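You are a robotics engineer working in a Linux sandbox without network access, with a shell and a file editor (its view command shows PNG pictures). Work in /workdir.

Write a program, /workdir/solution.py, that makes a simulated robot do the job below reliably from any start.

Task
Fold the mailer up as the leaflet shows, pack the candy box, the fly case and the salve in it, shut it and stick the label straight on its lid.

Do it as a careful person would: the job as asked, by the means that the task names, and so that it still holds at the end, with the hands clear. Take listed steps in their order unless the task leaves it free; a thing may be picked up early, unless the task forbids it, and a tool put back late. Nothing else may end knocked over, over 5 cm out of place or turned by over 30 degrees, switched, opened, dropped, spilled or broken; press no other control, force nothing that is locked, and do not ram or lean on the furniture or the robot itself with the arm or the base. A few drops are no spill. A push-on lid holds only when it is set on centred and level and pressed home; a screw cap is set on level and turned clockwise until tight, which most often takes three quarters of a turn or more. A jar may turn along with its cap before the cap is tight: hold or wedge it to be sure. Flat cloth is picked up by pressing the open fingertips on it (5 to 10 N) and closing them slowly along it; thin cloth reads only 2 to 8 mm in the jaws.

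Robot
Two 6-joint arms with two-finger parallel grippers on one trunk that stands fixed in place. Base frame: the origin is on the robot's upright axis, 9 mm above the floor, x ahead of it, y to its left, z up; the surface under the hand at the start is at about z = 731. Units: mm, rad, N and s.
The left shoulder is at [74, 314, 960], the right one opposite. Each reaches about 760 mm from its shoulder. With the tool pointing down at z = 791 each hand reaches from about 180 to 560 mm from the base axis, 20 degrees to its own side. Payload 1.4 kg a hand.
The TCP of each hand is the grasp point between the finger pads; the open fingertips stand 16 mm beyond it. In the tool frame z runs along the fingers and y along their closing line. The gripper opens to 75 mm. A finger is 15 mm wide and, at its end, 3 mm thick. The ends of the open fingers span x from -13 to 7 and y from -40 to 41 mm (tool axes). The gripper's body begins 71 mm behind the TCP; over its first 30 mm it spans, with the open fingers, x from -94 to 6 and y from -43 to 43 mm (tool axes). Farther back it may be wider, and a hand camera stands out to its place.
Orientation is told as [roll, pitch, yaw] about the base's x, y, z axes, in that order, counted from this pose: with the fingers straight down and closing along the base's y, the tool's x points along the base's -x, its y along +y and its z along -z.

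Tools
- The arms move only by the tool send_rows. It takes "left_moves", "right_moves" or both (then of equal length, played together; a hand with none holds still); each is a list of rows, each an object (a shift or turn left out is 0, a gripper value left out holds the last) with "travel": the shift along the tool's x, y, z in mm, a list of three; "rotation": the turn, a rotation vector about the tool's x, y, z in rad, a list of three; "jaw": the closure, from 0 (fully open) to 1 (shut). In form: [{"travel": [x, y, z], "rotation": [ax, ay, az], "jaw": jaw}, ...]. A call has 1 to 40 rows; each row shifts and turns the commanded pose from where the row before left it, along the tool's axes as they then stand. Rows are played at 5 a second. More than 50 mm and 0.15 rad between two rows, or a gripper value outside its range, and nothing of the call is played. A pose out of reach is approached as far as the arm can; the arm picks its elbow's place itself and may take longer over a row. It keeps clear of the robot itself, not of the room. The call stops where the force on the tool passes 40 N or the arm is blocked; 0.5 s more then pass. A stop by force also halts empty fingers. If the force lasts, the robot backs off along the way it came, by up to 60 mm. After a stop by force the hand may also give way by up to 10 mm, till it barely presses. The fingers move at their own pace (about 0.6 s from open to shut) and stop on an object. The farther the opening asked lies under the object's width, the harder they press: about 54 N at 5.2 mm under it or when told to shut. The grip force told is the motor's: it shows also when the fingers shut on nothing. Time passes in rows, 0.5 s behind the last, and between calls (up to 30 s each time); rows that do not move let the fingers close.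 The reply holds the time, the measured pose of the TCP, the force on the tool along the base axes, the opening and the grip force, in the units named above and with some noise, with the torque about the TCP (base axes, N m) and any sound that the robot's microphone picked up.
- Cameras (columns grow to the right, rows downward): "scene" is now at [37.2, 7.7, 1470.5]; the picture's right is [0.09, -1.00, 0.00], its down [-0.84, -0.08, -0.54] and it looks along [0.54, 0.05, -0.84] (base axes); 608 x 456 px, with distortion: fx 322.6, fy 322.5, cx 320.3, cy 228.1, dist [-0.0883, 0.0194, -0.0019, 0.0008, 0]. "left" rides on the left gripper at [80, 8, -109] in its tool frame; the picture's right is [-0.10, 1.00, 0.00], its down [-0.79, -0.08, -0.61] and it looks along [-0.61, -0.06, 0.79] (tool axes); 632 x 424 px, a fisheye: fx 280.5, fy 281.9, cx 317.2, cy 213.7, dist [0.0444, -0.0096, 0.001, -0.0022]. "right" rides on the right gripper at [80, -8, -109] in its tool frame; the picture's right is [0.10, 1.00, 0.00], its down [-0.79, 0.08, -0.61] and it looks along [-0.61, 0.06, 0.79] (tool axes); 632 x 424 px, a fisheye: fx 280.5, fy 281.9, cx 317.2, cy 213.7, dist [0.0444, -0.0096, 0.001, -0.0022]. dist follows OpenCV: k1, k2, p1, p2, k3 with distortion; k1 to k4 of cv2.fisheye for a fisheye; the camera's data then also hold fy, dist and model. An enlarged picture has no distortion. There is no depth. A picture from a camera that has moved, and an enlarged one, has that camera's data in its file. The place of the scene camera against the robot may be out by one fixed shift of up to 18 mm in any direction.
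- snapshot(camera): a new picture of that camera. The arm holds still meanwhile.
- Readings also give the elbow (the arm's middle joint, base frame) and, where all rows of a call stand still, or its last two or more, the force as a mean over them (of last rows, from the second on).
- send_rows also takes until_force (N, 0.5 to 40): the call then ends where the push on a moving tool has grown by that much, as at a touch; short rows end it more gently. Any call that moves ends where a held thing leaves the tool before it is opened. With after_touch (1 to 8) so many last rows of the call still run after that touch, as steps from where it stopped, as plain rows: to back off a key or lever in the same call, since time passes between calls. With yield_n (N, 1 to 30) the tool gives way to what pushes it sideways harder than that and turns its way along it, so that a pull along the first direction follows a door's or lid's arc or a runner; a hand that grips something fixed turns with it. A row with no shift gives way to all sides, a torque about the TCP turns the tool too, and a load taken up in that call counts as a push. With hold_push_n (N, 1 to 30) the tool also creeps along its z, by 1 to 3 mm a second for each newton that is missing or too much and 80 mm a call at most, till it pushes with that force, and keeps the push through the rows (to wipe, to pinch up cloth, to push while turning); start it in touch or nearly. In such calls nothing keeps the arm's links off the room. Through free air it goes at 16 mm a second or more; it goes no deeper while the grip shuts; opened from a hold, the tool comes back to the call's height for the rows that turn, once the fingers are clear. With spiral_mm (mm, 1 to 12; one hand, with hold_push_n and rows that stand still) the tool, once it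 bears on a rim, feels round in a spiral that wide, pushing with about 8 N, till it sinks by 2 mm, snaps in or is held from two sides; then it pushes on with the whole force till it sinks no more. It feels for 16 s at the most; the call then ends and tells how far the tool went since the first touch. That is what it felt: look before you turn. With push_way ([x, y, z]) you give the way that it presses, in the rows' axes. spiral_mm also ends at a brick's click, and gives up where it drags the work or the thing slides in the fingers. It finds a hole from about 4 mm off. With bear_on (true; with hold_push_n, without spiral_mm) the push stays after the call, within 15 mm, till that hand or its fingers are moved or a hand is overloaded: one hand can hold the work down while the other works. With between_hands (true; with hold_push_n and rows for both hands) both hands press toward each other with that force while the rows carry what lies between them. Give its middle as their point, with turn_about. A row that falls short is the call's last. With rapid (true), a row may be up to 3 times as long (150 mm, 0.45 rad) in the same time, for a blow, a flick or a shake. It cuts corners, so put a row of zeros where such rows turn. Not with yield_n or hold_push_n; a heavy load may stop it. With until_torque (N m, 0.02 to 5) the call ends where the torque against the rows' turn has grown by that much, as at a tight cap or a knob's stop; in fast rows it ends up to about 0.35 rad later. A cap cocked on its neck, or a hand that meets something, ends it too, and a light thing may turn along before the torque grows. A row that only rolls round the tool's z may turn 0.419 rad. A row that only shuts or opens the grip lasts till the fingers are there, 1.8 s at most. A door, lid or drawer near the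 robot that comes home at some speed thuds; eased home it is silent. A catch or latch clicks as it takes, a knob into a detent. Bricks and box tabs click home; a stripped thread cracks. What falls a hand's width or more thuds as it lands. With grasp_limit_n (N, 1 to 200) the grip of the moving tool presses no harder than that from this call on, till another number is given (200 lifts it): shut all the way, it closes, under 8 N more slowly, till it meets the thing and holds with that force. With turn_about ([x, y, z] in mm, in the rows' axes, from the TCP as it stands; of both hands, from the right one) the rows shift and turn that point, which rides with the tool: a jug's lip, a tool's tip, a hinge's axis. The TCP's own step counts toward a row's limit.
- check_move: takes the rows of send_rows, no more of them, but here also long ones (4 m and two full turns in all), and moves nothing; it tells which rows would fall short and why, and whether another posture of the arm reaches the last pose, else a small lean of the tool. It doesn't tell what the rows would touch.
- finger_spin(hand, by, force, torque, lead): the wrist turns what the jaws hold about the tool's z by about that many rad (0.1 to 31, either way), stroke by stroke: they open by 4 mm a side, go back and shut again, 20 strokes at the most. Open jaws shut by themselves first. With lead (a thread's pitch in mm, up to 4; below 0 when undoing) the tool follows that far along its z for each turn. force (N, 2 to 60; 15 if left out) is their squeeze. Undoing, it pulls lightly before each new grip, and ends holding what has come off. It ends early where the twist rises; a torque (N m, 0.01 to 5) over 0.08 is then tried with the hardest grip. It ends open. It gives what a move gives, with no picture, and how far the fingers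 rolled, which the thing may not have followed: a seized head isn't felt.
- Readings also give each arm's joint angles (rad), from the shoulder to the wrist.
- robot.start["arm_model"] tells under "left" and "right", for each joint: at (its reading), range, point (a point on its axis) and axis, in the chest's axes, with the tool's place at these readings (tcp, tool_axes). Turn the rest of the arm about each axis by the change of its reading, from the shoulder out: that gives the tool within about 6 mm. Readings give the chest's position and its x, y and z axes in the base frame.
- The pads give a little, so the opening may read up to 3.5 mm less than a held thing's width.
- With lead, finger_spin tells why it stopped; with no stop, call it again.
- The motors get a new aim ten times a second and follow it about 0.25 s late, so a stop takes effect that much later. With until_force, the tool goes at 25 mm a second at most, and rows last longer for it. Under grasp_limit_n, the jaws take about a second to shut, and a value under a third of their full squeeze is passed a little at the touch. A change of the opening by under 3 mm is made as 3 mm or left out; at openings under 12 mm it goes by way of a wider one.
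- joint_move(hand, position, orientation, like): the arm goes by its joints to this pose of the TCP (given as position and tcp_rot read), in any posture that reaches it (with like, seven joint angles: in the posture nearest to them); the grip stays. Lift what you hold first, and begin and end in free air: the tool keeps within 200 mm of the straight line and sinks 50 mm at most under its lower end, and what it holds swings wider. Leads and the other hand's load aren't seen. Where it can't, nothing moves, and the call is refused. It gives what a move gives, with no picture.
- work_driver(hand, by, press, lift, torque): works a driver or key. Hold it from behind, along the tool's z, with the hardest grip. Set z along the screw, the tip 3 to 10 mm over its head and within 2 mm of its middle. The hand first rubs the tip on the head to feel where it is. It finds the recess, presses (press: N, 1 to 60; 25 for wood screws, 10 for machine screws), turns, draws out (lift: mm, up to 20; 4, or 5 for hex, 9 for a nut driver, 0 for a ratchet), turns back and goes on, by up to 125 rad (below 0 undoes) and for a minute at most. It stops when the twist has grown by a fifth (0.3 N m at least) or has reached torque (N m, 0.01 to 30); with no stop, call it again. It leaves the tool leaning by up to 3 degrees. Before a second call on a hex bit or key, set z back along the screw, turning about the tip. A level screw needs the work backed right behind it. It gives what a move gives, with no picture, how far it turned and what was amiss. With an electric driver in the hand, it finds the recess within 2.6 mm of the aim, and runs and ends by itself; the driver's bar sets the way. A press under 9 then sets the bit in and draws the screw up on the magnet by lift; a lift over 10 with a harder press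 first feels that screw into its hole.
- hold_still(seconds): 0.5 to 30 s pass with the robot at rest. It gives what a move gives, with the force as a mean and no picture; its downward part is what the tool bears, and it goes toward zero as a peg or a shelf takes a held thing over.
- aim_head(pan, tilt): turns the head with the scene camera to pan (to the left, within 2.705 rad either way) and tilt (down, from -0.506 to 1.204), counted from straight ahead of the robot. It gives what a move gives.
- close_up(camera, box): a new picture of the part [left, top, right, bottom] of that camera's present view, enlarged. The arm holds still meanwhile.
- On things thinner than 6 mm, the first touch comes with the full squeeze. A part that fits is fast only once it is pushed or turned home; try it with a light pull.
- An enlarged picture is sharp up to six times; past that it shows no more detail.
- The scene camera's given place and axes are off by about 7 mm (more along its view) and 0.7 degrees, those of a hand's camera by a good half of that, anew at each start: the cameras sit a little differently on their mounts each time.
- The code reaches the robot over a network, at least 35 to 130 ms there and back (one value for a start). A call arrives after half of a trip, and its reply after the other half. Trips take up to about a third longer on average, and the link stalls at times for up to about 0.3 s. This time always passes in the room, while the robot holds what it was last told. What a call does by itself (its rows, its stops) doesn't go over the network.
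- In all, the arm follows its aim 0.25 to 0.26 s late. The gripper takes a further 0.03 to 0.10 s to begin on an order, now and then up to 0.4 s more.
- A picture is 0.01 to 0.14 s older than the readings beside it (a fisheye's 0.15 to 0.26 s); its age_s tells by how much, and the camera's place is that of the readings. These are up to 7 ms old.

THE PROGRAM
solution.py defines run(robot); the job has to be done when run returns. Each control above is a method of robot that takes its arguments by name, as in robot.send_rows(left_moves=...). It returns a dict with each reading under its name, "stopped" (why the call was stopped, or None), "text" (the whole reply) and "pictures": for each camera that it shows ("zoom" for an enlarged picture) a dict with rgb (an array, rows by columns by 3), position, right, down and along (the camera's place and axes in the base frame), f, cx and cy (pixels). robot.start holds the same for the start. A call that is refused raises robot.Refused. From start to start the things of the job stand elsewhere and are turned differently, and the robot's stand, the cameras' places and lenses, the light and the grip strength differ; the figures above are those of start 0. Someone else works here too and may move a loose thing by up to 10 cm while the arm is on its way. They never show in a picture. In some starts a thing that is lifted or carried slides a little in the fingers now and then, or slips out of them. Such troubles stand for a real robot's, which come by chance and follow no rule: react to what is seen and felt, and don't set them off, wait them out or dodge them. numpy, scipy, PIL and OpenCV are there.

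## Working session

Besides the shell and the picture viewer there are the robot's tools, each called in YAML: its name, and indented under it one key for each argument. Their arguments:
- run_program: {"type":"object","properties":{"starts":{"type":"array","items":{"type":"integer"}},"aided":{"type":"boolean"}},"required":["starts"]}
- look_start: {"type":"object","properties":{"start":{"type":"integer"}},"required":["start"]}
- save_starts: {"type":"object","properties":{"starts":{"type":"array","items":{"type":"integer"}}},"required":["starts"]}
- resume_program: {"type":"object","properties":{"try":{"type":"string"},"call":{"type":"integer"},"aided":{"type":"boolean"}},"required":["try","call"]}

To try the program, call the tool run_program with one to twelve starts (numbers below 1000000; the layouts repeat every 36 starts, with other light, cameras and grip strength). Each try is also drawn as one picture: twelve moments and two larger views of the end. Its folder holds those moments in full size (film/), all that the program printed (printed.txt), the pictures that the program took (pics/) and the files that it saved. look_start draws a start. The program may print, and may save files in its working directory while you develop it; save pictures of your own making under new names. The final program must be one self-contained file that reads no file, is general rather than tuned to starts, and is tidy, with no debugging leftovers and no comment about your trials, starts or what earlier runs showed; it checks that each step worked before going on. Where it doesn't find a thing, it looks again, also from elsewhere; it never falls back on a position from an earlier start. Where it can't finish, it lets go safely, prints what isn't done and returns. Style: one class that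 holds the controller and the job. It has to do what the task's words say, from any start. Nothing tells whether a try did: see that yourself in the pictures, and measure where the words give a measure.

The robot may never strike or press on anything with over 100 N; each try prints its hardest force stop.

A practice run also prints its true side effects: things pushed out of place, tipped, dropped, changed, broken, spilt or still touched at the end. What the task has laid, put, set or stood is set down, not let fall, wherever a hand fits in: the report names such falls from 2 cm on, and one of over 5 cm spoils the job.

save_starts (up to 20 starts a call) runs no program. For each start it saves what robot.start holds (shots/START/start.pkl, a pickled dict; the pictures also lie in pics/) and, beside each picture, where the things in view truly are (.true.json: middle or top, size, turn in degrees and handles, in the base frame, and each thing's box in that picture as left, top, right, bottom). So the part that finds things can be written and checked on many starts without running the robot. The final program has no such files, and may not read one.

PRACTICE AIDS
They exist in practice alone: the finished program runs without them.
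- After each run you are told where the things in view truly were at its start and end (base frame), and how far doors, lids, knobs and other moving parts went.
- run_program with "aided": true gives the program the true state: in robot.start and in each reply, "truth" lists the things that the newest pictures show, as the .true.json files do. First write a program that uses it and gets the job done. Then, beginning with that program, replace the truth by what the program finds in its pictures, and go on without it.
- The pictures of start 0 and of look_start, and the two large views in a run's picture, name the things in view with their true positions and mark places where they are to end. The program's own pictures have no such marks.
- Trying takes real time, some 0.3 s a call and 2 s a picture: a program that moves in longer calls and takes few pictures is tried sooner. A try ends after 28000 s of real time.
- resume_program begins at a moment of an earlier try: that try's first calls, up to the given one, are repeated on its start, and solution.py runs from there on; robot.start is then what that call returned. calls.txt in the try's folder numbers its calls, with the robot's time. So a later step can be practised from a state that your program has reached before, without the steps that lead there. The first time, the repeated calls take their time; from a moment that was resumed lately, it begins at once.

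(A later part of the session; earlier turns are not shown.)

```bash
cd /workdir && ls && wc -l *.py
```

```text
a.png
an1.py
an2.py
an3.py
an4.py
b.png
base.py
cal_all.pkl
card.py
ctl.py
dev.py
dry.py
e.py
e1.py
geo.py
job.py
last.sh
m0.png
m1.png
m2.png
mk.py
mont.py
off.py
pics
rect.py
runs
shots
solution.py
start0
summ.py
t.py
top.py
vis.py
    15 an1.py
    30 an2.py
    16 an3.py
    13 an4.py
   182 base.py
    39 card.py
   248 ctl.py
    40 dev.py
    36 dry.py
    11 e.py
    24 e1.py
    13 geo.py
   109 job.py
    10 mk.py
    10 mont.py
    41 off.py
    31 rect.py
   722 solution.py
     9 summ.py
    21 t.py
    12 top.py
    81 vis.py
  1713 total
```

```bash
cd /workdir && cat base.py card.py ctl.py
```

```text
import re

import numpy as np
import cv2
from scipy.optimize import least_squares
from scipy.spatial.transform import Rotation as Rot

DOWN = np.diag([-1.0, 1.0, -1.0])
HANDS = ("left", "right")
TIP = 16.0


def unit(v):
    v = np.asarray(v, float)
    return v / np.linalg.norm(v, axis=-1, keepdims=True)


def turn(axis, degrees):
    return cv2.Rodrigues(unit(axis) * np.radians(degrees))[0]


def frame(place=(0, 0, 0), axes=None):
    T = np.eye(4)
    T[:3, 3] = place
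    if axes is not None:
        T[:3, :3] = axes
    return T


def small(x):
    """The frame for a shift and a rotation vector."""
    return frame(x[:3], cv2.Rodrigues(np.array(x[3:6], float))[0])


def rotvec(R):
    return Rot.from_matrix(R[:3, :3]).as_rotvec()


def inv(T):
    return frame(-T[:3, :3].T @ T[:3, 3], T[:3, :3].T)


def put(T, points):
    return np.asarray(points, float) @ T[:3, :3].T + T[:3, 3]


def about(point, axis, degrees):
    R = turn(axis, degrees)
    return frame(np.asarray(point, float) - R @ point, R)


def between(A, B, t):
    R = cv2.Rodrigues(rotvec(A[:3, :3].T @ B[:3, :3]) * t)[0]
    return frame(A[:3, 3] + t * (B[:3, 3] - A[:3, 3]), A[:3, :3] @ R)


def camera_frame(pic):
    return frame(pic["position"], Rot.from_matrix(np.array([pic["right"], pic["down"], pic["along"]]).T).as_matrix())


def project(pic, points):
    """Pixels of points that are given in the camera's frame."""
    x, y, z = np.moveaxis(np.asarray(points, float), -1, 0)
    k = pic.get("dist")
    if pic.get("model") == "fisheye":
        r = np.maximum(np.hypot(x, y), 1e-9)
        a = np.minimum(np.arctan2(r, z), 1.5)
        s = a * (1 + k[0] * a**2 + k[1] * a**4 + k[2] * a**6 + k[3] * a**8) / r
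        u, v = x * s, y * s
    else:
        u, v = x / np.maximum(z, 1.0), y / np.maximum(z, 1.0)
        if k is not None:
            q = u * u + v * v
            s = 1 + k[0] * q + k[1] * q * q + k[4] * q**3
            u, v = (u * s + 2 * k[2] * u * v + k[3] * (q + 2 * u * u),
                    v * s + k[2] * (q + 2 * v * v) + 2 * k[3] * u * v)
    return np.stack([pic["cx"] + pic["f"] * u, pic["cy"] + pic.get("fy", pic["f"]) * v], -1)


def rays(pic, pixels):
    """Unit rays in the camera's frame through pixels."""
    p = np.asarray(pixels, float).reshape(-1, 1, 2)
    K = np.array([[pic["f"], 0, pic["cx"]], [0, pic.get("fy", pic["f"]), pic["cy"]], [0, 0, 1]])
    k = np.array(pic.get("dist", np.zeros(5)), float)
    undo = cv2.fisheye.undistortPoints if pic.get("model") == "fisheye" else cv2.undistortPoints
    return unit(np.c_[undo(p, K, k)[:, 0], np.ones(len(p))])


def sample(image, pixels):
    p = np.asarray(pixels, np.float32)
    out = cv2.remap(image, p.reshape(-1, p.shape[-2], 2), None, cv2.INTER_LINEAR)
    return out.reshape(p.shape[:-1] + image.shape[2:])


JOINTS = [0, 1, 3, 4, 5, 6]


def arm_model(start, hand):
    m = start["arm_model"][hand]
    chest = np.array(start["chest position"])
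    return dict(error=np.zeros((5, 6)), at=np.array(m["at"])[JOINTS], range=np.array(m["range"])[JOINTS],
                point=np.array(m["point"])[JOINTS] + chest, axis=unit(np.array(m["axis"])[JOINTS]),
                tool=frame(m["tcp"] + chest, Rot.from_matrix(np.array(m["tool_axes"]).T).as_matrix()))


def forward(arm, q):
    """The tool's frame, its Jacobian and the joints' places."""
    T = np.eye(4)
    axes, points = [], []
    for p, a, angle in zip(arm["point"], arm["axis"], q - arm["at"]):
        axes.append(T[:3, :3] @ a)
        points.append(put(T, p))
        R = cv2.Rodrigues(a * angle)[0]
        T = T @ frame(p - R @ p, R)
    T = T @ arm["tool"]
    axes, points = np.array(axes), np.array(points)
    return T, np.vstack([np.cross(axes, T[:3, 3] - points).T, axes.T]), points


def weight_torques(T, J, points):
    """About what the arm's own weight puts on each joint, in N m."""
    masses = [(1, 1.5, points[1:3].mean(0)), (2, 1.0, points[2:4].mean(0)), (3, 0.45, points[4]),
              (4, 0.4, points[5]), (5, 0.7, put(T, [-40, 0, -90]))]
    torques = np.zeros(6)
    for last, mass, centre in masses:
        lever = centre - points
        torques[:last + 1] += 0.0098 * mass * (J[4] * lever[:, 0] - J[3] * lever[:, 1])[:last + 1]
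    return torques


FLEX = np.array([1.5, 1.0, 1.5, 5, 5, 5]) / 1000
PLAY = 0.003


def true_tool(arm, q, push=None, error=None):
    """Where the tool really is at the motor angles q: base, joint zeros, sag and play corrected."""
    e = arm["error"] if error is None else error
    T, J, points = forward(arm, q)
    g = weight_torques(T, J, points)
    q = q + e[1] + e[2] * g + e[3] * np.tanh(g / 0.1)
    if push is not None:
        load = -J[:3].T @ push / 1000
        q = q + FLEX * load + PLAY * (np.tanh((g + load) / 0.1) - np.tanh(g / 0.1))
    return small(e[0]) @ forward(arm, q)[0]


def inverse(arm, goal, q):
    """Joint angles near q for a tool frame, and by how much (mm) they miss it."""
    weight = np.array([1, 1, 1, 200, 200, 200.0])
    for _ in range(40):
        T, J, _ = forward(arm, q)
        miss = weight * np.r_[goal[:3, 3] - T[:3, 3], cv2.Rodrigues(goal[:3, :3] @ T[:3, :3].T)[0].ravel()]
        if np.linalg.norm(miss) < 0.05:
            break
        J = J * weight[:, None]
        step = np.linalg.solve(J.T @ J + 20 * np.eye(6), J.T @ miss)
        q = np.clip(q + step * min(1, 0.4 / np.abs(step).max()), *arm["range"].T)
    return q, float(np.linalg.norm(miss))


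def string(a, b, radius, count):
    return np.c_[np.linspace(a, b, count), np.full(count, radius)]


HAND_BALLS = np.vstack([string([-44, 0, -100], [-44, 0, -166], 33, 4), string([-10, 0, -118], [65, 0, -118], 8, 6),
                        [[86, 0, -118, 20]], string([-3, 0, 8], [-8, 0, -60], 9, 6), string([-3, 0, 8], [-78, 0, -62], 9, 8)]
                       + [string([x, -33, -78], [x, 33, -78], 13, 4) for x in (-4, -30, -58, -84)])


def arm_balls(arm, q):
    """Balls (x, y, z, radius) that fill the hand, the wrist and the forearm."""
    T, J, points = forward(arm, q)
    hub = put(T, [-44, 0, -166])
    out = unit(points[4] - hub)
    balls = np.vstack([np.c_[put(T, HAND_BALLS[:, :3]), HAND_BALLS[:, 3]], string(points[2], points[3], 45, 7),
                       string(hub + 40 * out, hub + 72 * out, 36, 2), string(points[3], hub + 40 * out, 38, 3)])
    balls[:, :3] = put(true_tool(arm, q) @ inv(T), balls[:, :3])
    return balls


def ball_gap(a, b):
    return float((np.linalg.norm(a[:, None, :3] - b[None, :, :3], axis=2) - a[:, None, 3] - b[None, :, 3]).min())
def across(x, angle):
    """The fold about a crease that runs across the mailer at x."""
    return about([x, 0, 0], [0, -np.sign(x), 0], angle)


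def alongside(y, angle):
    """The fold about a crease that runs along the mailer at y."""
    return about([0, y, 0], [np.sign(y), 0, 0], angle)


def both_halves(half):
    return half + [(x, -y) for x, y in half[::-1] if y]


# The blank's panels in its own frame (x toward the lid, y to the left): parent, fold, crease and outline.
PANELS = {
    "base": (None, None, 0, both_halves([(-51.5, 93.3), (51.5, 93.3)])),
    "front": ("base", across, -51.5, both_halves([(-98.5, 0), (-100.5, 6.5), (-104.5, 10), (-109, 11.3), (-109, 90), (-51.5, 90)])),
    "back": ("base", across, 51.5, both_halves([(51.5, 90), (109.6, 90)])),
    "lid": ("back", across, 109.6, both_halves([(109.6, 82.2), (209.1, 82.2)])),
    "tuck": ("lid", across, 209.1, both_halves([(209.1, 76.7), (241, 76.7), (248.5, 75.2), (255, 71), (259.3, 64.5), (260.8, 56.7)])),
}
for side, s in (("left", 1), ("right", -1)):
    for name, parent, crease, outline in [
            ("front ear", "front", 90, [(-107, 90), (-105.5, 113), (-91.5, 136.5), (-58.5, 136.5), (-55, 133), (-55, 90)]),
            ("back ear", "back", 90, [(55, 90), (55, 133), (58.5, 136.5), (91.5, 136.5), (105.5, 113), (107, 90)]),
            ("wing", "lid", 82.2, [(111.5, 82.2), (116, 94.5), (124, 106), (133, 115), (146, 125), (156, 130), (185.5, 130), (202, 82.2)]),
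            ("outer", "base", 93.3, [(-52.5, 93.3), (-52.5, 151.3), (52.5, 151.3), (52.5, 93.3)]),
            ("top", side + " outer", 151.3, [(-48.5, 151.3), (-48.5, 158.2), (48.5, 158.2), (48.5, 151.3)]),
            ("inner", side + " top", 158.2, [(-48.5, 158.2), (-45, 213.5), (45, 213.5), (48.5, 158.2)])]:
        PANELS[side + " " + name] = (parent, alongside, s * crease, [(x, s * y) for x, y in outline[::s]])


def panel_frames(folds):
    """Where the folds (degrees by panel) have taken each panel from its place in the flat blank."""
    frames = {}
    for name, (parent, fold, crease, _) in PANELS.items():
        frames[name] = frames[parent] @ fold(crease, folds.get(name, 0.0)) if parent else np.eye(4)
    return frames
FRICTION_LAG = np.array([4.5, 13, 9, 10, 8, 8]) / 1000
STIFFNESS = np.array([80, 80, 80, 10, 10, 10.0])
SIDE = {"left": 1, "right": -1}
OTHER = {"left": "right", "right": "left"}
PARK = {h: frame([215, SIDE[h] * 400, 1000], DOWN) for h in HANDS}
ERROR_SPREAD = np.array([[20, 20, 20, .02, .02, .03], [.01, .02, .02, .04, .04, .08], [0, .001, .002, .006, .006, 0],
                         [0, 0, 0, .004, .004, .002], [4, 4, 4, .01, .01, .01]])


class Trouble(Exception):
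    """A step that did not work."""


class Ctl:
    contact = {h: np.zeros(3) for h in HANDS}

    def __init__(self, robot):
        self.robot = robot
        self.state = robot.start
        self.arm = {h: arm_model(robot.start, h) for h in HANDS}
        self.sent = {h: self.reading(h) for h in HANDS}
        self.q = {h: self.motors(h) for h in HANDS}
        self.goal = dict(self.sent)
        self.box = np.eye(4)
        self.way = {h: np.zeros(6) for h in HANDS}
        self.trim = {h: np.zeros(6) for h in HANDS}
        self.push = {h: np.zeros(3) for h in HANDS}

    def reading(self, hand):
        R = Rot.from_euler("xyz", self.state[hand + "_tcp_rot"]).as_matrix()
        return frame(self.state[hand + "_position"], R @ DOWN)

    def motors(self, hand):
        return inverse(self.arm[hand], self.reading(hand), np.array(self.state[hand + "_joint angles"])[JOINTS])[0]

    def tool(self, hand):
        return true_tool(self.arm[hand], self.motors(hand), -np.array(self.state[hand + "_wrist_force"]) * self.push[hand].any())

    def solve(self, hand, goal, q, push=None):
        """Motor angles that bring the real tool to goal, and the miss in mm."""
        arm = self.arm[hand]
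        for _ in range(4):
            before = q
            q, miss = inverse(arm, goal @ inv(true_tool(arm, q, push)) @ forward(arm, q)[0], q)
            if np.abs(q - before).max() < 0.02:
                break
        return q, miss

    def move(self, paths, speed=150, jaw=None, push=None, rest=0, **options):
        """Lead the hands along their lists of frames, together. push: the force (N) to end with."""
        paths = {h: p if isinstance(p, list) else [p] for h, p in paths.items()}
        jaw, push = jaw or {}, push or {}
        legs = max([len(p) for p in paths.values()] + [1])
        for h in [*jaw, *push]:
            paths.setdefault(h, [self.goal[h]] * legs)
        forces = {h: np.broadcast_to(push.get(h, (0, 0, 0)), (legs, 3)) @ self.box[:3, :3].T for h in paths}
        plan, gap, worst = {h: [] for h in paths}, 99, 0
        for leg in range(legs):
            gaps = [inv(self.goal[h]) @ path[leg] for h, path in paths.items()]
            count = 1 + int(max(max(np.linalg.norm(D[:3, 3]) / (speed / 5),
                                    np.linalg.norm(rotvec(D)) / min(0.12, speed / 400)) for D in gaps))
            for h, path in paths.items():
                first, force = self.goal[h], self.push[h]
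                for t in np.arange(1, count + 1) / count:
                    self.goal[h] = between(first, path[leg], t)
                    self.push[h] = force + t * (forces[h][leg] - force)
                    q, miss = self.solve(h, self.goal[h], self.q[h], self.push[h])
                    if miss > 2:
                        worst = max(worst, miss)
                    self.way[h] = np.clip(self.way[h] + (q - self.q[h]) / 0.003, -1, 1)
                    self.trim[h] *= np.exp(-np.abs(q - self.q[h]) / 0.05)
                    self.q[h] = q
                    plan[h].append(self.aim(h))
                gap = min(gap, ball_gap(*[arm_balls(self.arm[h], self.q[h]) for h in HANDS]))
        if gap < 12 or worst:
            print("   gap", round(gap), "reach", round(worst))
        self.play(plan, jaw, rest, **options)

    def aim(self, hand):
        """The pose to command so that the motors come to self.q, against friction and the wanted push."""
        arm, q = self.arm[hand], self.q[hand]
        T, J, _ = forward(arm, q)
        give = J.T @ np.r_[self.push[hand], np.cross(T[:3, :3] @ self.contact[hand], self.push[hand])] / 1000 / STIFFNESS
        return forward(arm, np.clip(q + FRICTION_LAG * self.way[hand] + self.trim[hand] + give, *arm["range"].T))[0]

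    def play(self, plan, jaw, rest=0, **options):
        """Send the rows that lead through the planned poses; go on where card merely slid off a finger."""
        for _ in range(6):
            rows, origins = {h: [] for h in plan}, []
            for index, poses in enumerate(zip(*plan.values())):
                gaps = [inv(self.sent[h]) @ T for h, T in zip(plan, poses)]
                parts = 1 + int(max(max(np.linalg.norm(D[:3, 3]) / 49, np.linalg.norm(rotvec(D)) / 0.148) for D in gaps))
                origins += [index] * parts
                for h, T in zip(plan, poses):
                    for left in range(parts, 0, -1):
                        step = between(self.sent[h], T, 1 / left)
                        D, self.sent[h] = inv(self.sent[h]) @ step, step
                        rows[h].append({"travel": D[:3, 3].tolist(), "rotation": rotvec(D).tolist()})
            for h, opening in jaw.items():
                rows[h][0]["jaw"] = float(np.clip(1 - opening / 75, 0, 1))
            rows = {h + "_moves": r + [{}] * rest for h, r in rows.items()}
            origins += origins[-1:] * rest
            for first in range(0, len(origins), 40):
                self.state = self.robot.send_rows(**{key: r[first:first + 40] for key, r in rows.items()}, **options)
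                for l in self.state['text'].split('\n'):
                    if not l.startswith(('left_','right_','left joints','right joints','clock','chest','head')): print('  !',l)
                if self.state["stopped"]:
                    break
            else:
                return
            why = self.state["stopped"]
            print('  forces',[self.state[h+'_wrist_force'] for h in HANDS])
            plan = {h: plan.get(h, [self.sent[h]] * (origins[-1] + 1)) for h in HANDS}
            self.sent = {h: self.reading(h) for h in HANDS}
            if "left the tool" not in why:
                break
            row = first + int(re.search(r"row (\d+)|$", why).group(1) or 1)
            plan = {h: poses[origins[min(row, len(origins)) - 1]:] for h, poses in plan.items()}
        raise Trouble("a move was stopped: " + why)

    def settle(self, *hands, within=1.2):
        """Take out what friction has left between the goal and the tool, in free air."""
        for _ in range(4):
            off = [h for h in hands if np.linalg.norm(self.tool(h)[:3, 3] - self.goal[h][:3, 3]) > within]
            if not off:
                return
            for h in off:
                gap = self.q[h] - self.motors(h)
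                back = (gap * self.way[h] < 0) & (np.abs(gap) > 0.0015)
                self.trim[h] = np.where(back, 0, self.trim[h] + 0.8 * gap)
                self.way[h] = np.where(back, 0.8 * np.sign(gap), self.way[h])
            self.play({h: [self.aim(h)] for h in off}, {})

    def at(self, point, axes, tip=(0, 0, TIP)):
        """The tool frame with these axes that has its point tip at point, both in the mailer's frame."""
        return self.box @ frame(point, axes) @ frame(-np.array(tip, float))

    def joint_move(self, hand, pose):
        angles = Rot.from_matrix(pose[:3, :3] @ DOWN).as_euler("xyz")
        self.state = self.robot.joint_move(hand=hand, position=pose[:3, 3].tolist(), orientation=angles.tolist(),
                                           like=self.state[hand + "_joint angles"])
        self.sent[hand] = pose
        self.q[hand] = inverse(self.arm[hand], pose, self.motors(hand))[0]
        self.goal[hand] = true_tool(self.arm[hand], self.q[hand])

    def look(self, point, radius):
        """An enlarged picture of the head's camera round a point; pic["T"] maps the world into it."""
        P = put(self.scene["T"], point)
        u, v = project(self.scene, P)
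        half = max(radius * self.scene["f"] / P[2], 38)
        height, width = self.scene["rgb"].shape[:2]
        box = np.clip([u - half * 4 / 3, v - half, u + half * 4 / 3, v + half], 0, [width, height] * 2)
        self.last = self.robot.close_up(camera="scene", box=[int(b) for b in box])
        pic = dict(self.last["pictures"]["zoom"])
        pic["T"] = inv(self.level @ camera_frame(pic))
        return pic

    def find_blank(self):
        self.move({h: [frame([215, self.goal[h][1, 3], 1000], DOWN), PARK[h]] for h in HANDS}, speed=220)
        for h in HANDS:
            self.joint_move(h, frame([0, 0, 15]) @ PARK[h])
        self.state = self.robot.aim_head(pan=0.08, tilt=1.05)
        self.scene = dict(self.robot.snapshot(camera="scene")["pictures"]["scene"])
        self.level = np.eye(4)
        C = camera_frame(self.scene)
        self.scene["T"] = inv(C)
        rough = C @ match_outline(self.scene, inv(C) @ frame([420, 0, 741]), range(0, 360, 5), 300)
        pic = self.look(put(rough, [50, 0, 0]), 240)
        T, good, _ = fit_outline(pic, pic["T"] @ rough)
        box = inv(pic["T"]) @ T
        self.box = frame(box[:3, 3], turn([0, 0, 1], heading(box)))
        self.level = self.box @ inv(box)
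        self.scene["T"] = inv(self.level @ C)
        print('blank', self.box[:3, 3], heading(box), good)

    def fingertips(self, pics):
        """The pixels of the two open fingertips: the top ends of what looks alike in all the pictures."""
        pic = pics[0]
        tint = np.std([greenness(p) for p in pics], 0) + np.mean([np.abs(greenness(p) - np.median(greenness(p)[360:400, 280:360])) for p in pics], 0)
        tips = []
        for u, v in project(pic, put(inv(pic["mount"]), FINGERTIPS)):
            du, dv = np.meshgrid(np.arange(-30, 30, 0.25), np.arange(-25, 45, 0.25))
            patch = sample(tint, np.dstack([u + du, v + dv]))
            dark = patch < (np.percentile(patch[-60:], 15) + np.median(patch[:100, 80:160])) / 2
            _, labels, stats, _ = cv2.connectedComponentsWithStats(dark.astype(np.uint8))
            finger = labels == 1 + np.argmax(stats[1:, 4])
            top = dv[finger].min()
            tips.append([u + du[finger & (dv < top + 2.5)].mean(), v + top])
        return np.array(tips)

    def calibrate(self, hand):
        """Find the arm's errors from views of the flat blank through the hand's own camera."""
        arm, s = self.arm[hand], SIDE[hand]
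        views, pics = [], []
        shift = np.eye(4)
        centre = put(self.box, [40, 0, 0])
        for yaw, inward, forward_, dx, dy, height in CALIBRATION_VIEWS:
            R = turn([1, 0, 0], -s * inward) @ turn([0, 1, 0], -forward_) @ turn([0, 0, 1], -s * yaw) @ DOWN
            for nearer in (0, 40, 80, 120, 160):
                place = centre + [dx, s * dy, height]
                goal = frame(place + nearer * unit((arm["point"][0] - place) * [1, 1, 0]), R)
                if self.solve(hand, goal, self.q[hand])[1] < 1:
                    break
            else:
                continue
            self.move({hand: goal}, speed=220, rest=1)
            pic = dict(self.robot.snapshot(camera=hand)["pictures"][hand])
            C = camera_frame(pic)
            pic["mount"] = inv(self.reading(hand)) @ C
            pics.append(pic)
            guess = inv(C) @ shift @ self.box
            T, good, found = fit_outline(pic, match_outline(pic, guess, range(-9, 10, 3), 60))
            print(hand, good, found)
            if good > 70 and good > 0.85 * found:
                views.append((self.motors(hand), self.box @ inv(T)))
        mount = between(pics[0]["mount"], pics[-1]["mount"], 0.5)
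        tips = self.fingertips(pics)

        def miss(x):
            e = x.reshape(5, 6) * ERROR_SPREAD
            K = mount @ small(e[4])
            out = [x * 0.6, (project(pic, put(inv(K), FINGERTIPS)) - tips).ravel() * 1.5]
            for q, C in views:
                E = K @ inv(C) @ true_tool(arm, q, error=e)
                out += [E[:3, 3], rotvec(E) * 200]
            return np.concatenate(out)
        fit = least_squares(miss, np.zeros(30), loss="soft_l1", f_scale=1.5, max_nfev=25)
        arm["error"] = fit.x.reshape(5, 6) * ERROR_SPREAD
        arm["mount"] = mount @ small(arm["error"][4])
        print(hand, 'cal', fit.fun[30:34].round(1), fit.fun[34:].reshape(-1, 6).std(0).round(2), '\n', fit.x.reshape(5, 6).round(1))
        self.goal[hand] = true_tool(arm, self.q[hand])
        self.move({hand: PARK[hand]}, speed=220)


def lean(yaw=0.0, left=0.0, ahead=0.0):
    """Tool axes: fingers down, turned by yaw, then swung to point to the left and ahead (degrees)."""
    return turn([1, 0, 0], left) @ turn([0, 1, 0], -ahead) @ turn([0, 0, 1], yaw) @ DOWN


def heading(T):
    return float(np.degrees(np.arctan2(T[1, 0], T[0, 0])))


FINGERTIPS = [[6.5, -39.3, 16], [6.5, 39.3, 16]]
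CALIBRATION_VIEWS = [(0, 0, 0, -50, 30, 170), (-35, 20, 10, -60, 100, 130), (-10, 42, 0, -60, 150, 125),
                     (15, 35, 25, -130, 80, 125), (20, 0, 30, -160, 0, 125), (45, 10, 5, -60, -20, 125),
                     (60, -8, -8, -10, 130, 125), (90, 28, 0, -30, 170, 125), (90, 10, 30, -110, 60, 125),
                     (130, 25, 15, -20, 90, 140)]
```

```bash
cd /workdir && cat job.py dev.py mk.py dry.py off.py last.sh
```

```text
def polar(hinge, angle, r, off=0.0):
    """(outward, up) of a point r along a flap at this angle, off behind its inner face."""
    c, s = np.cos(np.radians(angle)), np.sin(np.radians(angle))
    return hinge + r * c + off * s, 1.5 + r * s - off * c


def steps(a, b, step=15):
    return np.linspace(a, b, 2 + int(abs(b - a) / step))[1:]


class Job(Ctl):
    def pose(self, hand, point, tilt=(0, 0, 0), tip=(0, 0, TIP)):
        """A tool frame, written for the left hand and mirrored for the right. tilt: yaw, inward, ahead."""
        s = SIDE[hand]
        return self.at(np.multiply(point, [1, s, 1]), lean(-s * tilt[0], -s * tilt[1], tilt[2]), np.multiply(tip, [1, s, 1]))

    def go(self, hand, points, tilt=(0, 0, 0), tip=(0, 0, TIP), speed=120, push=(0, 0, 0), jaw=None, rest=0, **options):
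        points = np.atleast_2d(points)
        tilts = np.broadcast_to(tilt, points.shape)
        self.move({hand: [self.pose(hand, p, t, tip) for p, t in zip(points, tilts)]}, speed,
                  None if jaw is None else {hand: jaw}, {hand: np.multiply(push, [1, SIDE[hand], 1])}, rest, **options)

    def wait(self, seconds):
        self.state = self.robot.hold_still(seconds=seconds)

    def press(self, hand, x, y, tilt, force=20):
        self.go(hand, [(x, y, 30), (x, y, 7)], tilt, jaw=0)
        self.go(hand, [(x, y, 1.5)] * 3, tilt, speed=20, push=[(0, 0, -4), (0, 0, -force / 2), (0, 0, -force)])

    def lift_edge(self, hand, x, hinge, length, ahead=0):
        tilt, tip = (0, 0, ahead), (0, -3, TIP)
        edge = hinge + length
        self.go(hand, [(x, edge + 5, 25), (x, edge + 4.5, 6)], tilt, tip, 80, jaw=0)
        self.go(hand, (x, edge + 3.5, -0.5), tilt, tip, 20, (0, 0, -1)); self.rep(hand, 'down')
        self.go(hand, (x, edge, -0.5), tilt, tip, 6, (0, -7, 0)); self.rep(hand, 'edge')
        angles = [10, 22, 36, 50]
        self.go(hand, [(x, *polar(hinge, a, length, 2)) for a in angles], tilt, tip, 50,
                [(0, *np.subtract(polar(0, a, -6.5, -min(2.5, a / 6)), (0, 1.5))) for a in angles], rest=6)
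        self.rep(hand, 'up'); self.see('up', 130)
        self.go(hand, [(x, *polar(hinge, 50, length + d, 2)) for d in (0, 20)], tilt, tip, 60)

    def fold_flap(self, hand, x, hinge, length, angle, ahead=0, hold=0, force=2.5):
        tilt, tip = (0, 0, ahead), (0, -3, TIP)
        path = [(x, hinge + length + 8, 25), (x, hinge + length + 5, 5)]
        path += [(x, y, max(z - 16, 5)) for y, z in (polar(hinge, a, length, 3) for a in (20, 35, 50, 65))]
        angles = steps(70, angle)
        path += [(x, *polar(hinge, a, length - 13, 3)) for a in angles]
        push = [(0, 0, 0)] * 3 + [(0, -force / 2, 0)] * 3
        push += [(0, -force * np.sin(np.radians(a)), force * np.cos(np.radians(a))) for a in angles]
        self.go(hand, path, tilt, tip, 70, push, rest=5 * hold)

    def sweep(self, hand, place, angles, tilt, tip=(0, 0, TIP), force=0.0, speed=70, **options):
        """Lead the tip through place(angle), pushing along its way."""
        ahead = np.sign(angles[-1] - angles[0])
        pushes = [force * unit(np.subtract(place(a + ahead), place(a))) for a in angles]
        self.go(hand, [place(a) for a in angles], tilt, tip, speed, pushes, **options)

    def give(self, hand, way):
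        """How many mm a newton pushes the tool back along this way of the mailer's frame."""
        lever = forward(self.arm[hand], self.q[hand])[1][:3].T @ self.box[:3, :3] @ way
        return float(np.sum(lever**2 / STIFFNESS)) / 1000

    def tip(self, hand, tip=(0, 0, TIP)):
        mirror = [1, SIDE[hand], 1]
        return put(inv(self.box) @ self.tool(hand), np.multiply(tip, mirror)) * mirror

    def bend(self, hand, place, angles, tilt, tip=(0, 0, TIP), force=3.0, most=9.0, way=None):
        """Lead the tip through place(angle) step by step, pushing as hard as it takes to keep up."""
        tilts = np.broadcast_to(tilt, (len(angles), 3))
        for angle, tilt in [*zip(angles, tilts), (angles[-1], tilts[-1])]:
            along = unit(np.subtract(place(angle + 1), place(angle)) if way is None else way(angle))
            self.go(hand, place(angle), tilt, tip, 70, force * along)
            lag = (place(angle) - self.tip(hand, tip)) @ along
            print('    bend %.0f f=%.1f lag %.1f' % (angle, force, lag), self.tip(hand, tip) - place(angle))
            force = np.clip(force + 0.8 * lag / self.give(hand, along), 0, most)
        return lag

    def refit_blank(self, guess):
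        pic = self.look(put(guess, [40, 0, 0]), 230)
        T = match_outline(pic, pic["T"] @ guess, range(-12, 13, 3), 60)
        box = inv(pic["T"]) @ fit_outline(pic, T)[0]
        eye = inv(pic["T"])[:3, 3]
        place = eye + (box[:3, 3] - eye) * (guess[2, 3] - eye[2]) / (box[2, 3] - eye[2])
        self.box = frame(place, turn([0, 0, 1], heading(box)))

    def slide(self, centre, angle):
        """One stroke: two fingertips take the middle of the flat blank to centre and turn it by angle."""
        before, start = self.box, put(self.box, MIDDLE)
        self.box = frame(start)
        shift = np.r_[centre[:2] - start[:2], 0]
        tilt = (50, 25, 12)

        def spot(h, t, z=1.5):
            return t * shift + turn([0, 0, 1], (t - 0.5) * angle) @ [0, 95 * SIDE[h], z]

        def poses(places):
            return {h: [self.pose(h, spot(h, t, z) * [1, SIDE[h], 1], tilt) for t, z in places] for h in HANDS}
        self.move(poses([(0, 120), (0, 8)]), 200, jaw=dict.fromkeys(HANDS, 0))
        self.move(poses([(0, 1.5)]), 20, push=dict.fromkeys(HANDS, (0, 0, -4)))
        times = np.r_[0.01, np.linspace(0, 1, 7)[1:]]
        self.move(poses([(t, 1.5) for t in times]), 60,
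                  push={h: [3 * unit(spot(h, t + 0.01) - spot(h, t)) + [0, 0, -4] for t in times] for h in HANDS})
        self.rep('left'); self.rep('right')
        self.move(poses([(1, 4), (1, 120)]), 150)
        self.move(PARK, 220)
        self.refit_blank(frame(shift) @ about(start, [0, 0, 1], angle) @ before)


MIDDLE = (38.6, 0, 0)
import pickle, time, base64, traceback
from PIL import Image
np.set_printoptions(precision=1,suppress=True,linewidth=200)
SHORT={'mailer front wall':'F','mailer back wall':'B','mailer lid':'lid','mailer tuck flap':'tuck'}
for _a,_b in (('left','L'),('right','R')):
    SHORT.update({f'mailer {_a} front ear':_b+'fe',f'mailer {_a} back ear':_b+'be',f'mailer {_a} outer wall':_b+'o',f'mailer {_a} wall top':_b+'t',f'mailer {_a} inner wall':_b+'i',f'mailer {_a} lid wing':_b+'w'})
class Count:
    def __init__(s,robot,n): s.r=robot; s.n=n; s.start=robot.start; s.Refused=robot.Refused
    def __getattr__(s,k):
        def f(**kw):
            s.n+=1; return getattr(s.r,k)(**kw)
        return f
class Dev(Top):
    def save(s,name):
        d={k:v for k,v in s.__dict__.items() if k not in('robot','last')}
        d['scene']={k:v for k,v in s.scene.items() if k not in('green',)}; d['scene']['rgb']=np.zeros((456,608,0),np.uint8); d['n']=s.robot.n
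        pickle.dump(d,open(name+'.state','wb')); print('SAVED',name,'call',s.robot.n)
    def see(s,tag,r=190,at=(30,0,30),**f):
        pic=s.look(put(s.box,at),r); Image.fromarray(pic['rgb']).save('v_%03d_%s.png'%(s.robot.n,tag))
        s.truth={t['name']:t for t in s.last.get('truth',[])}; m=s.truth.get('mailer',{})
        print('[%s] t=%.0f'%(tag,s.state['clock']),m.get('centre'),m.get('yaw'),m.get('tilt'),' '.join('%s=%.0f'%(v,s.truth[k]['now']) for k,v in SHORT.items() if k in s.truth and abs(s.truth[k]['now'])>0.6))
        return pic
    def best(s,*a,**k): pass
    def cam(s,h,tag):
        Image.fromarray(s.robot.snapshot(camera=h)['pictures'][h]['rgb']).save('v_%03d_%s.png'%(s.robot.n,tag))
    def rep(s,h,tag='',off=(0,0,16)):
        print('  ',tag,h,'tip',put(inv(s.box)@s.tool(h),off),'goal',put(inv(s.box)@s.goal[h],off),'F',np.array(s.state[h+'_wrist_force']),'w',s.state[h+'_gripper_width'],'dq',(1000*(s.motors(h)-inverse(s.arm[h],s.sent[h],s.q[h])[0])).round())
def run(robot):
    if STATE:
        j=Dev.__new__(Dev); j.__dict__.update(pickle.loads(base64.b64decode(STATE))); j.robot=Count(robot,j.n)
    else: j=Dev(Count(robot,0))
    try: exp(j)
    except Exception as e: print(repr(e),[(f.name,f.lineno) for f in traceback.extract_tb(e.__traceback__)][1:]); j.see('err')
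    print(' '*3000)
def retrue(s):
    s.see('true'); m=s.truth['mailer']
    T=frame([*m['centre'][:2],0],turn([0,0,1],m['yaw']+90))
    if not hasattr(s,'W'): s.W=s.box@inv(T)
    s.box=s.W@T
Dev.retrue=retrue
import sys,base64,glob,pickle,os
# mk.py exp.py [statefile]
st=''
if len(sys.argv)>2:
    f=sys.argv[2]
    if not os.path.exists(f): f=sorted(glob.glob(f'runs/*{"_start"+sys.argv[3] if len(sys.argv)>3 else ""}/{f}.state'))[-1]
    b=open(f,'rb').read(); st=base64.b64encode(b).decode(); print('resume',f,'call',pickle.loads(b)['n'])
parts=[open(f).read() for f in ('base.py','card.py','vis.py','ctl.py')]
parts.append(open('job.py').read()+'\nTop=Job\n' if os.path.exists('job.py') else 'Top=Ctl\n')
open('solution.py','w').write('\n\n'.join(parts)+f'\nSTATE={st!r}\n'+open('dev.py').read()+open(sys.argv[1]).read())
# dry.py e.py state : run exp offline, no robot (reach and gap warnings; see(tag,F=..) gives the folds expected there)
import sys,itertools
exec(open('off.py').read())
LONG={'F':'front','B':'back','lid':'lid','tuck':'tuck',**{a+k:b+' '+v for a,b in (('L','left'),('R','right')) for k,v in dict(fe='front ear',be='back ear',w='wing',o='outer',t='top',i='inner').items()}}
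class T9(dict):
    def __missing__(s,k): return {'now':50}
class Dry(Top):
    truth=T9(); folds={}; log=[]; rows=0
    def play(s,plan,jaw,rest=0,**k): s.rows+=len(next(iter(plan.values())))+3+rest
    def rep(s,*a): pass
    def bend(s,hand,place,angles,tilt,tip=(0,0,16),**k): s.sweep(hand,place,angles,tilt,tip); s.rows+=3*len(angles); return 0
    def local(s,h,q,goal):
        b=arm_balls(s.arm[h],q); b=b[np.linalg.norm(b[:,:3]-put(goal,(0,0,16)),axis=1)>30]; b[:,:3]=put(inv(s.box),b[:,:3]); return b
    def see(s,tag,*a,**f):
        s.folds={**s.folds,**{LONG[k]:v for k,v in f.items()}}
        B={h:s.local(h,s.q[h],s.goal[h]) for h in HANDS}; s.log.append((s.folds,B))
        print('[%s]'%tag,*[(*card_gap(b,s.folds),'z%.0f'%(b[:,2]-b[:,3]).min(),'x%.0f'%(b[:30,0]-b[:30,3]).min()) for b in B.values()],'gap %.0f'%ball_gap(*B.values()))
    def best(s,h,n,xs,ys,yaws=range(-60,121,30),ins=(0,15,30,45),ahs=(0,12,24,36,48)):
        log=s.log[-n:]; fs=[{k:a.get(k,0)*(1-t)+b[k]*t for k in b} for (a,_),(b,_) in zip(log,log[1:]) for t in np.linspace(0,1,6)]
        tree=cKDTree(np.vstack([cloud(f) for f in fs])); other=np.vstack([B[OTHER[h]] for _,B in log]); res=[]
        for x,y,*tilt in itertools.product(xs,ys,yaws,ins,ahs):
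            g=s.pose(h,(x,y,1.5),tilt); q,m=s.solve(h,g,Q0[h])
            if m>1: continue
            b=s.local(h,q,g); c=(round((tree.query(b[:,:3])[0]-b[:,3]).min()),round(ball_gap(b,other)),round((b[:,2]-b[:,3]).min()))
            res.append((min(c[0],c[1]-12,c[2]+5),c,(x,y),tilt))
        for r in sorted(res)[::-1][:5]: print('   best',h,r)
    def cam(s,*a): pass
    def save(s,*a): pass
    def settle(s,*a,**k): pass
    def tool(s,h): return s.goal[h]
    def retrue(s,*a): pass
class Rb:
    def __getattr__(s,k): return lambda **kw: j.state
Top=Dry
j=load(sys.argv[2]); j.truth=T9(); j.robot=Rb()
exec(open(sys.argv[1]).read()); exp(j); print('time',j.rows/5)
import os,pickle,glob
for f in ('base.py','card.py','vis.py','ctl.py'): exec(open(f).read())
Top=Ctl
if os.path.exists('job.py'): exec(open('job.py').read()); Top=Job
np.set_printoptions(precision=2,suppress=True,linewidth=200)
def load(f):
    j=Top.__new__(Top); j.__dict__.update(pickle.load(open(f,'rb'))); return j
def card_gap(balls,folds,skip=()):
    out={}
    for n,T in panel_frames(folds).items():
        if n in skip: continue
        P=put(inv(T),balls[:,:3]); poly=np.array(PANELS[n][3],np.float32)
        d=np.array([max(0,-cv2.pointPolygonTest(poly,(float(p[0]),float(p[1])),True)) for p in P])
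        g=np.hypot(d,P[:,2])-balls[:,3]-1.5; out[n]=(round(g.min()),int(g.argmin()))
    n=min(out,key=out.get); return out[n][0],n,out[n][1]
Q0={'left':np.array([0.3,0.8,1.4,0.9,1.5,0.3]),'right':np.array([0.3,0.8,1.4,0.9,1.5,0.3])}
def balls_at(j,h,p,tilt):
    q,m=j.solve(h,j.pose(h,p,tilt),Q0[h]); b=arm_balls(j.arm[h],q); b[:,:3]=put(inv(j.box),b[:,:3]); return b,m
from scipy.spatial import cKDTree
import itertools
CL={}
def cloud(folds,skip=('base',)):
    o=[]
    for n,T in panel_frames(folds).items():
        if n in skip: continue
        poly=np.array(PANELS[n][3],np.float32)
        if n not in CL:
            g=[(x,y,0) for x in np.arange(-110,262,6.) for y in np.arange(-216,216,6.) if cv2.pointPolygonTest(poly,(x,y),False)>0]
            for a,b in zip(poly,np.roll(poly,1,0)): g+=[(*p,0) for p in np.linspace(a,b,2+int(np.linalg.norm(a-b)/4))]
            CL[n]=np.array(g)
        o.append(put(T,CL[n]))
    return np.vstack(o)
def tilts(j,h,pts,folds,skip,yaws=range(-30,121,15),ins=(0,10,20,30,40,50),ahs=(0,10,20,30,40),n=6,near=45):
    tree=cKDTree(cloud(folds,skip)); res=[]
    for tilt in itertools.product(yaws,ins,ahs):
        c=[]
        for p in pts:
            b,m=balls_at(j,h,p,tilt); b=b[np.linalg.norm(b[:,:3]-p,axis=1)>near]
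            c.append(-99 if m>1 else round(min((tree.query(b[:,:3])[0]-b[:,3]).min(),(b[:,2]-b[:,3]).min())))
        res.append((min(c),tilt,c))
    print(*sorted(res)[::-1][:n],sep='\n'); print()
#!/bin/bash
# last.sh [cols] [width]: print newest run's output, montage of v_ pictures into a.png
d=$(ls -d runs/* | tail -1); echo $d; grep -v '^ *$' $d/printed.txt | cut -c1-260
ls $d/v_*.png >/dev/null 2>&1 && python3 mont.py ${1:-3} ${2:-480} $d/v_*.png
```

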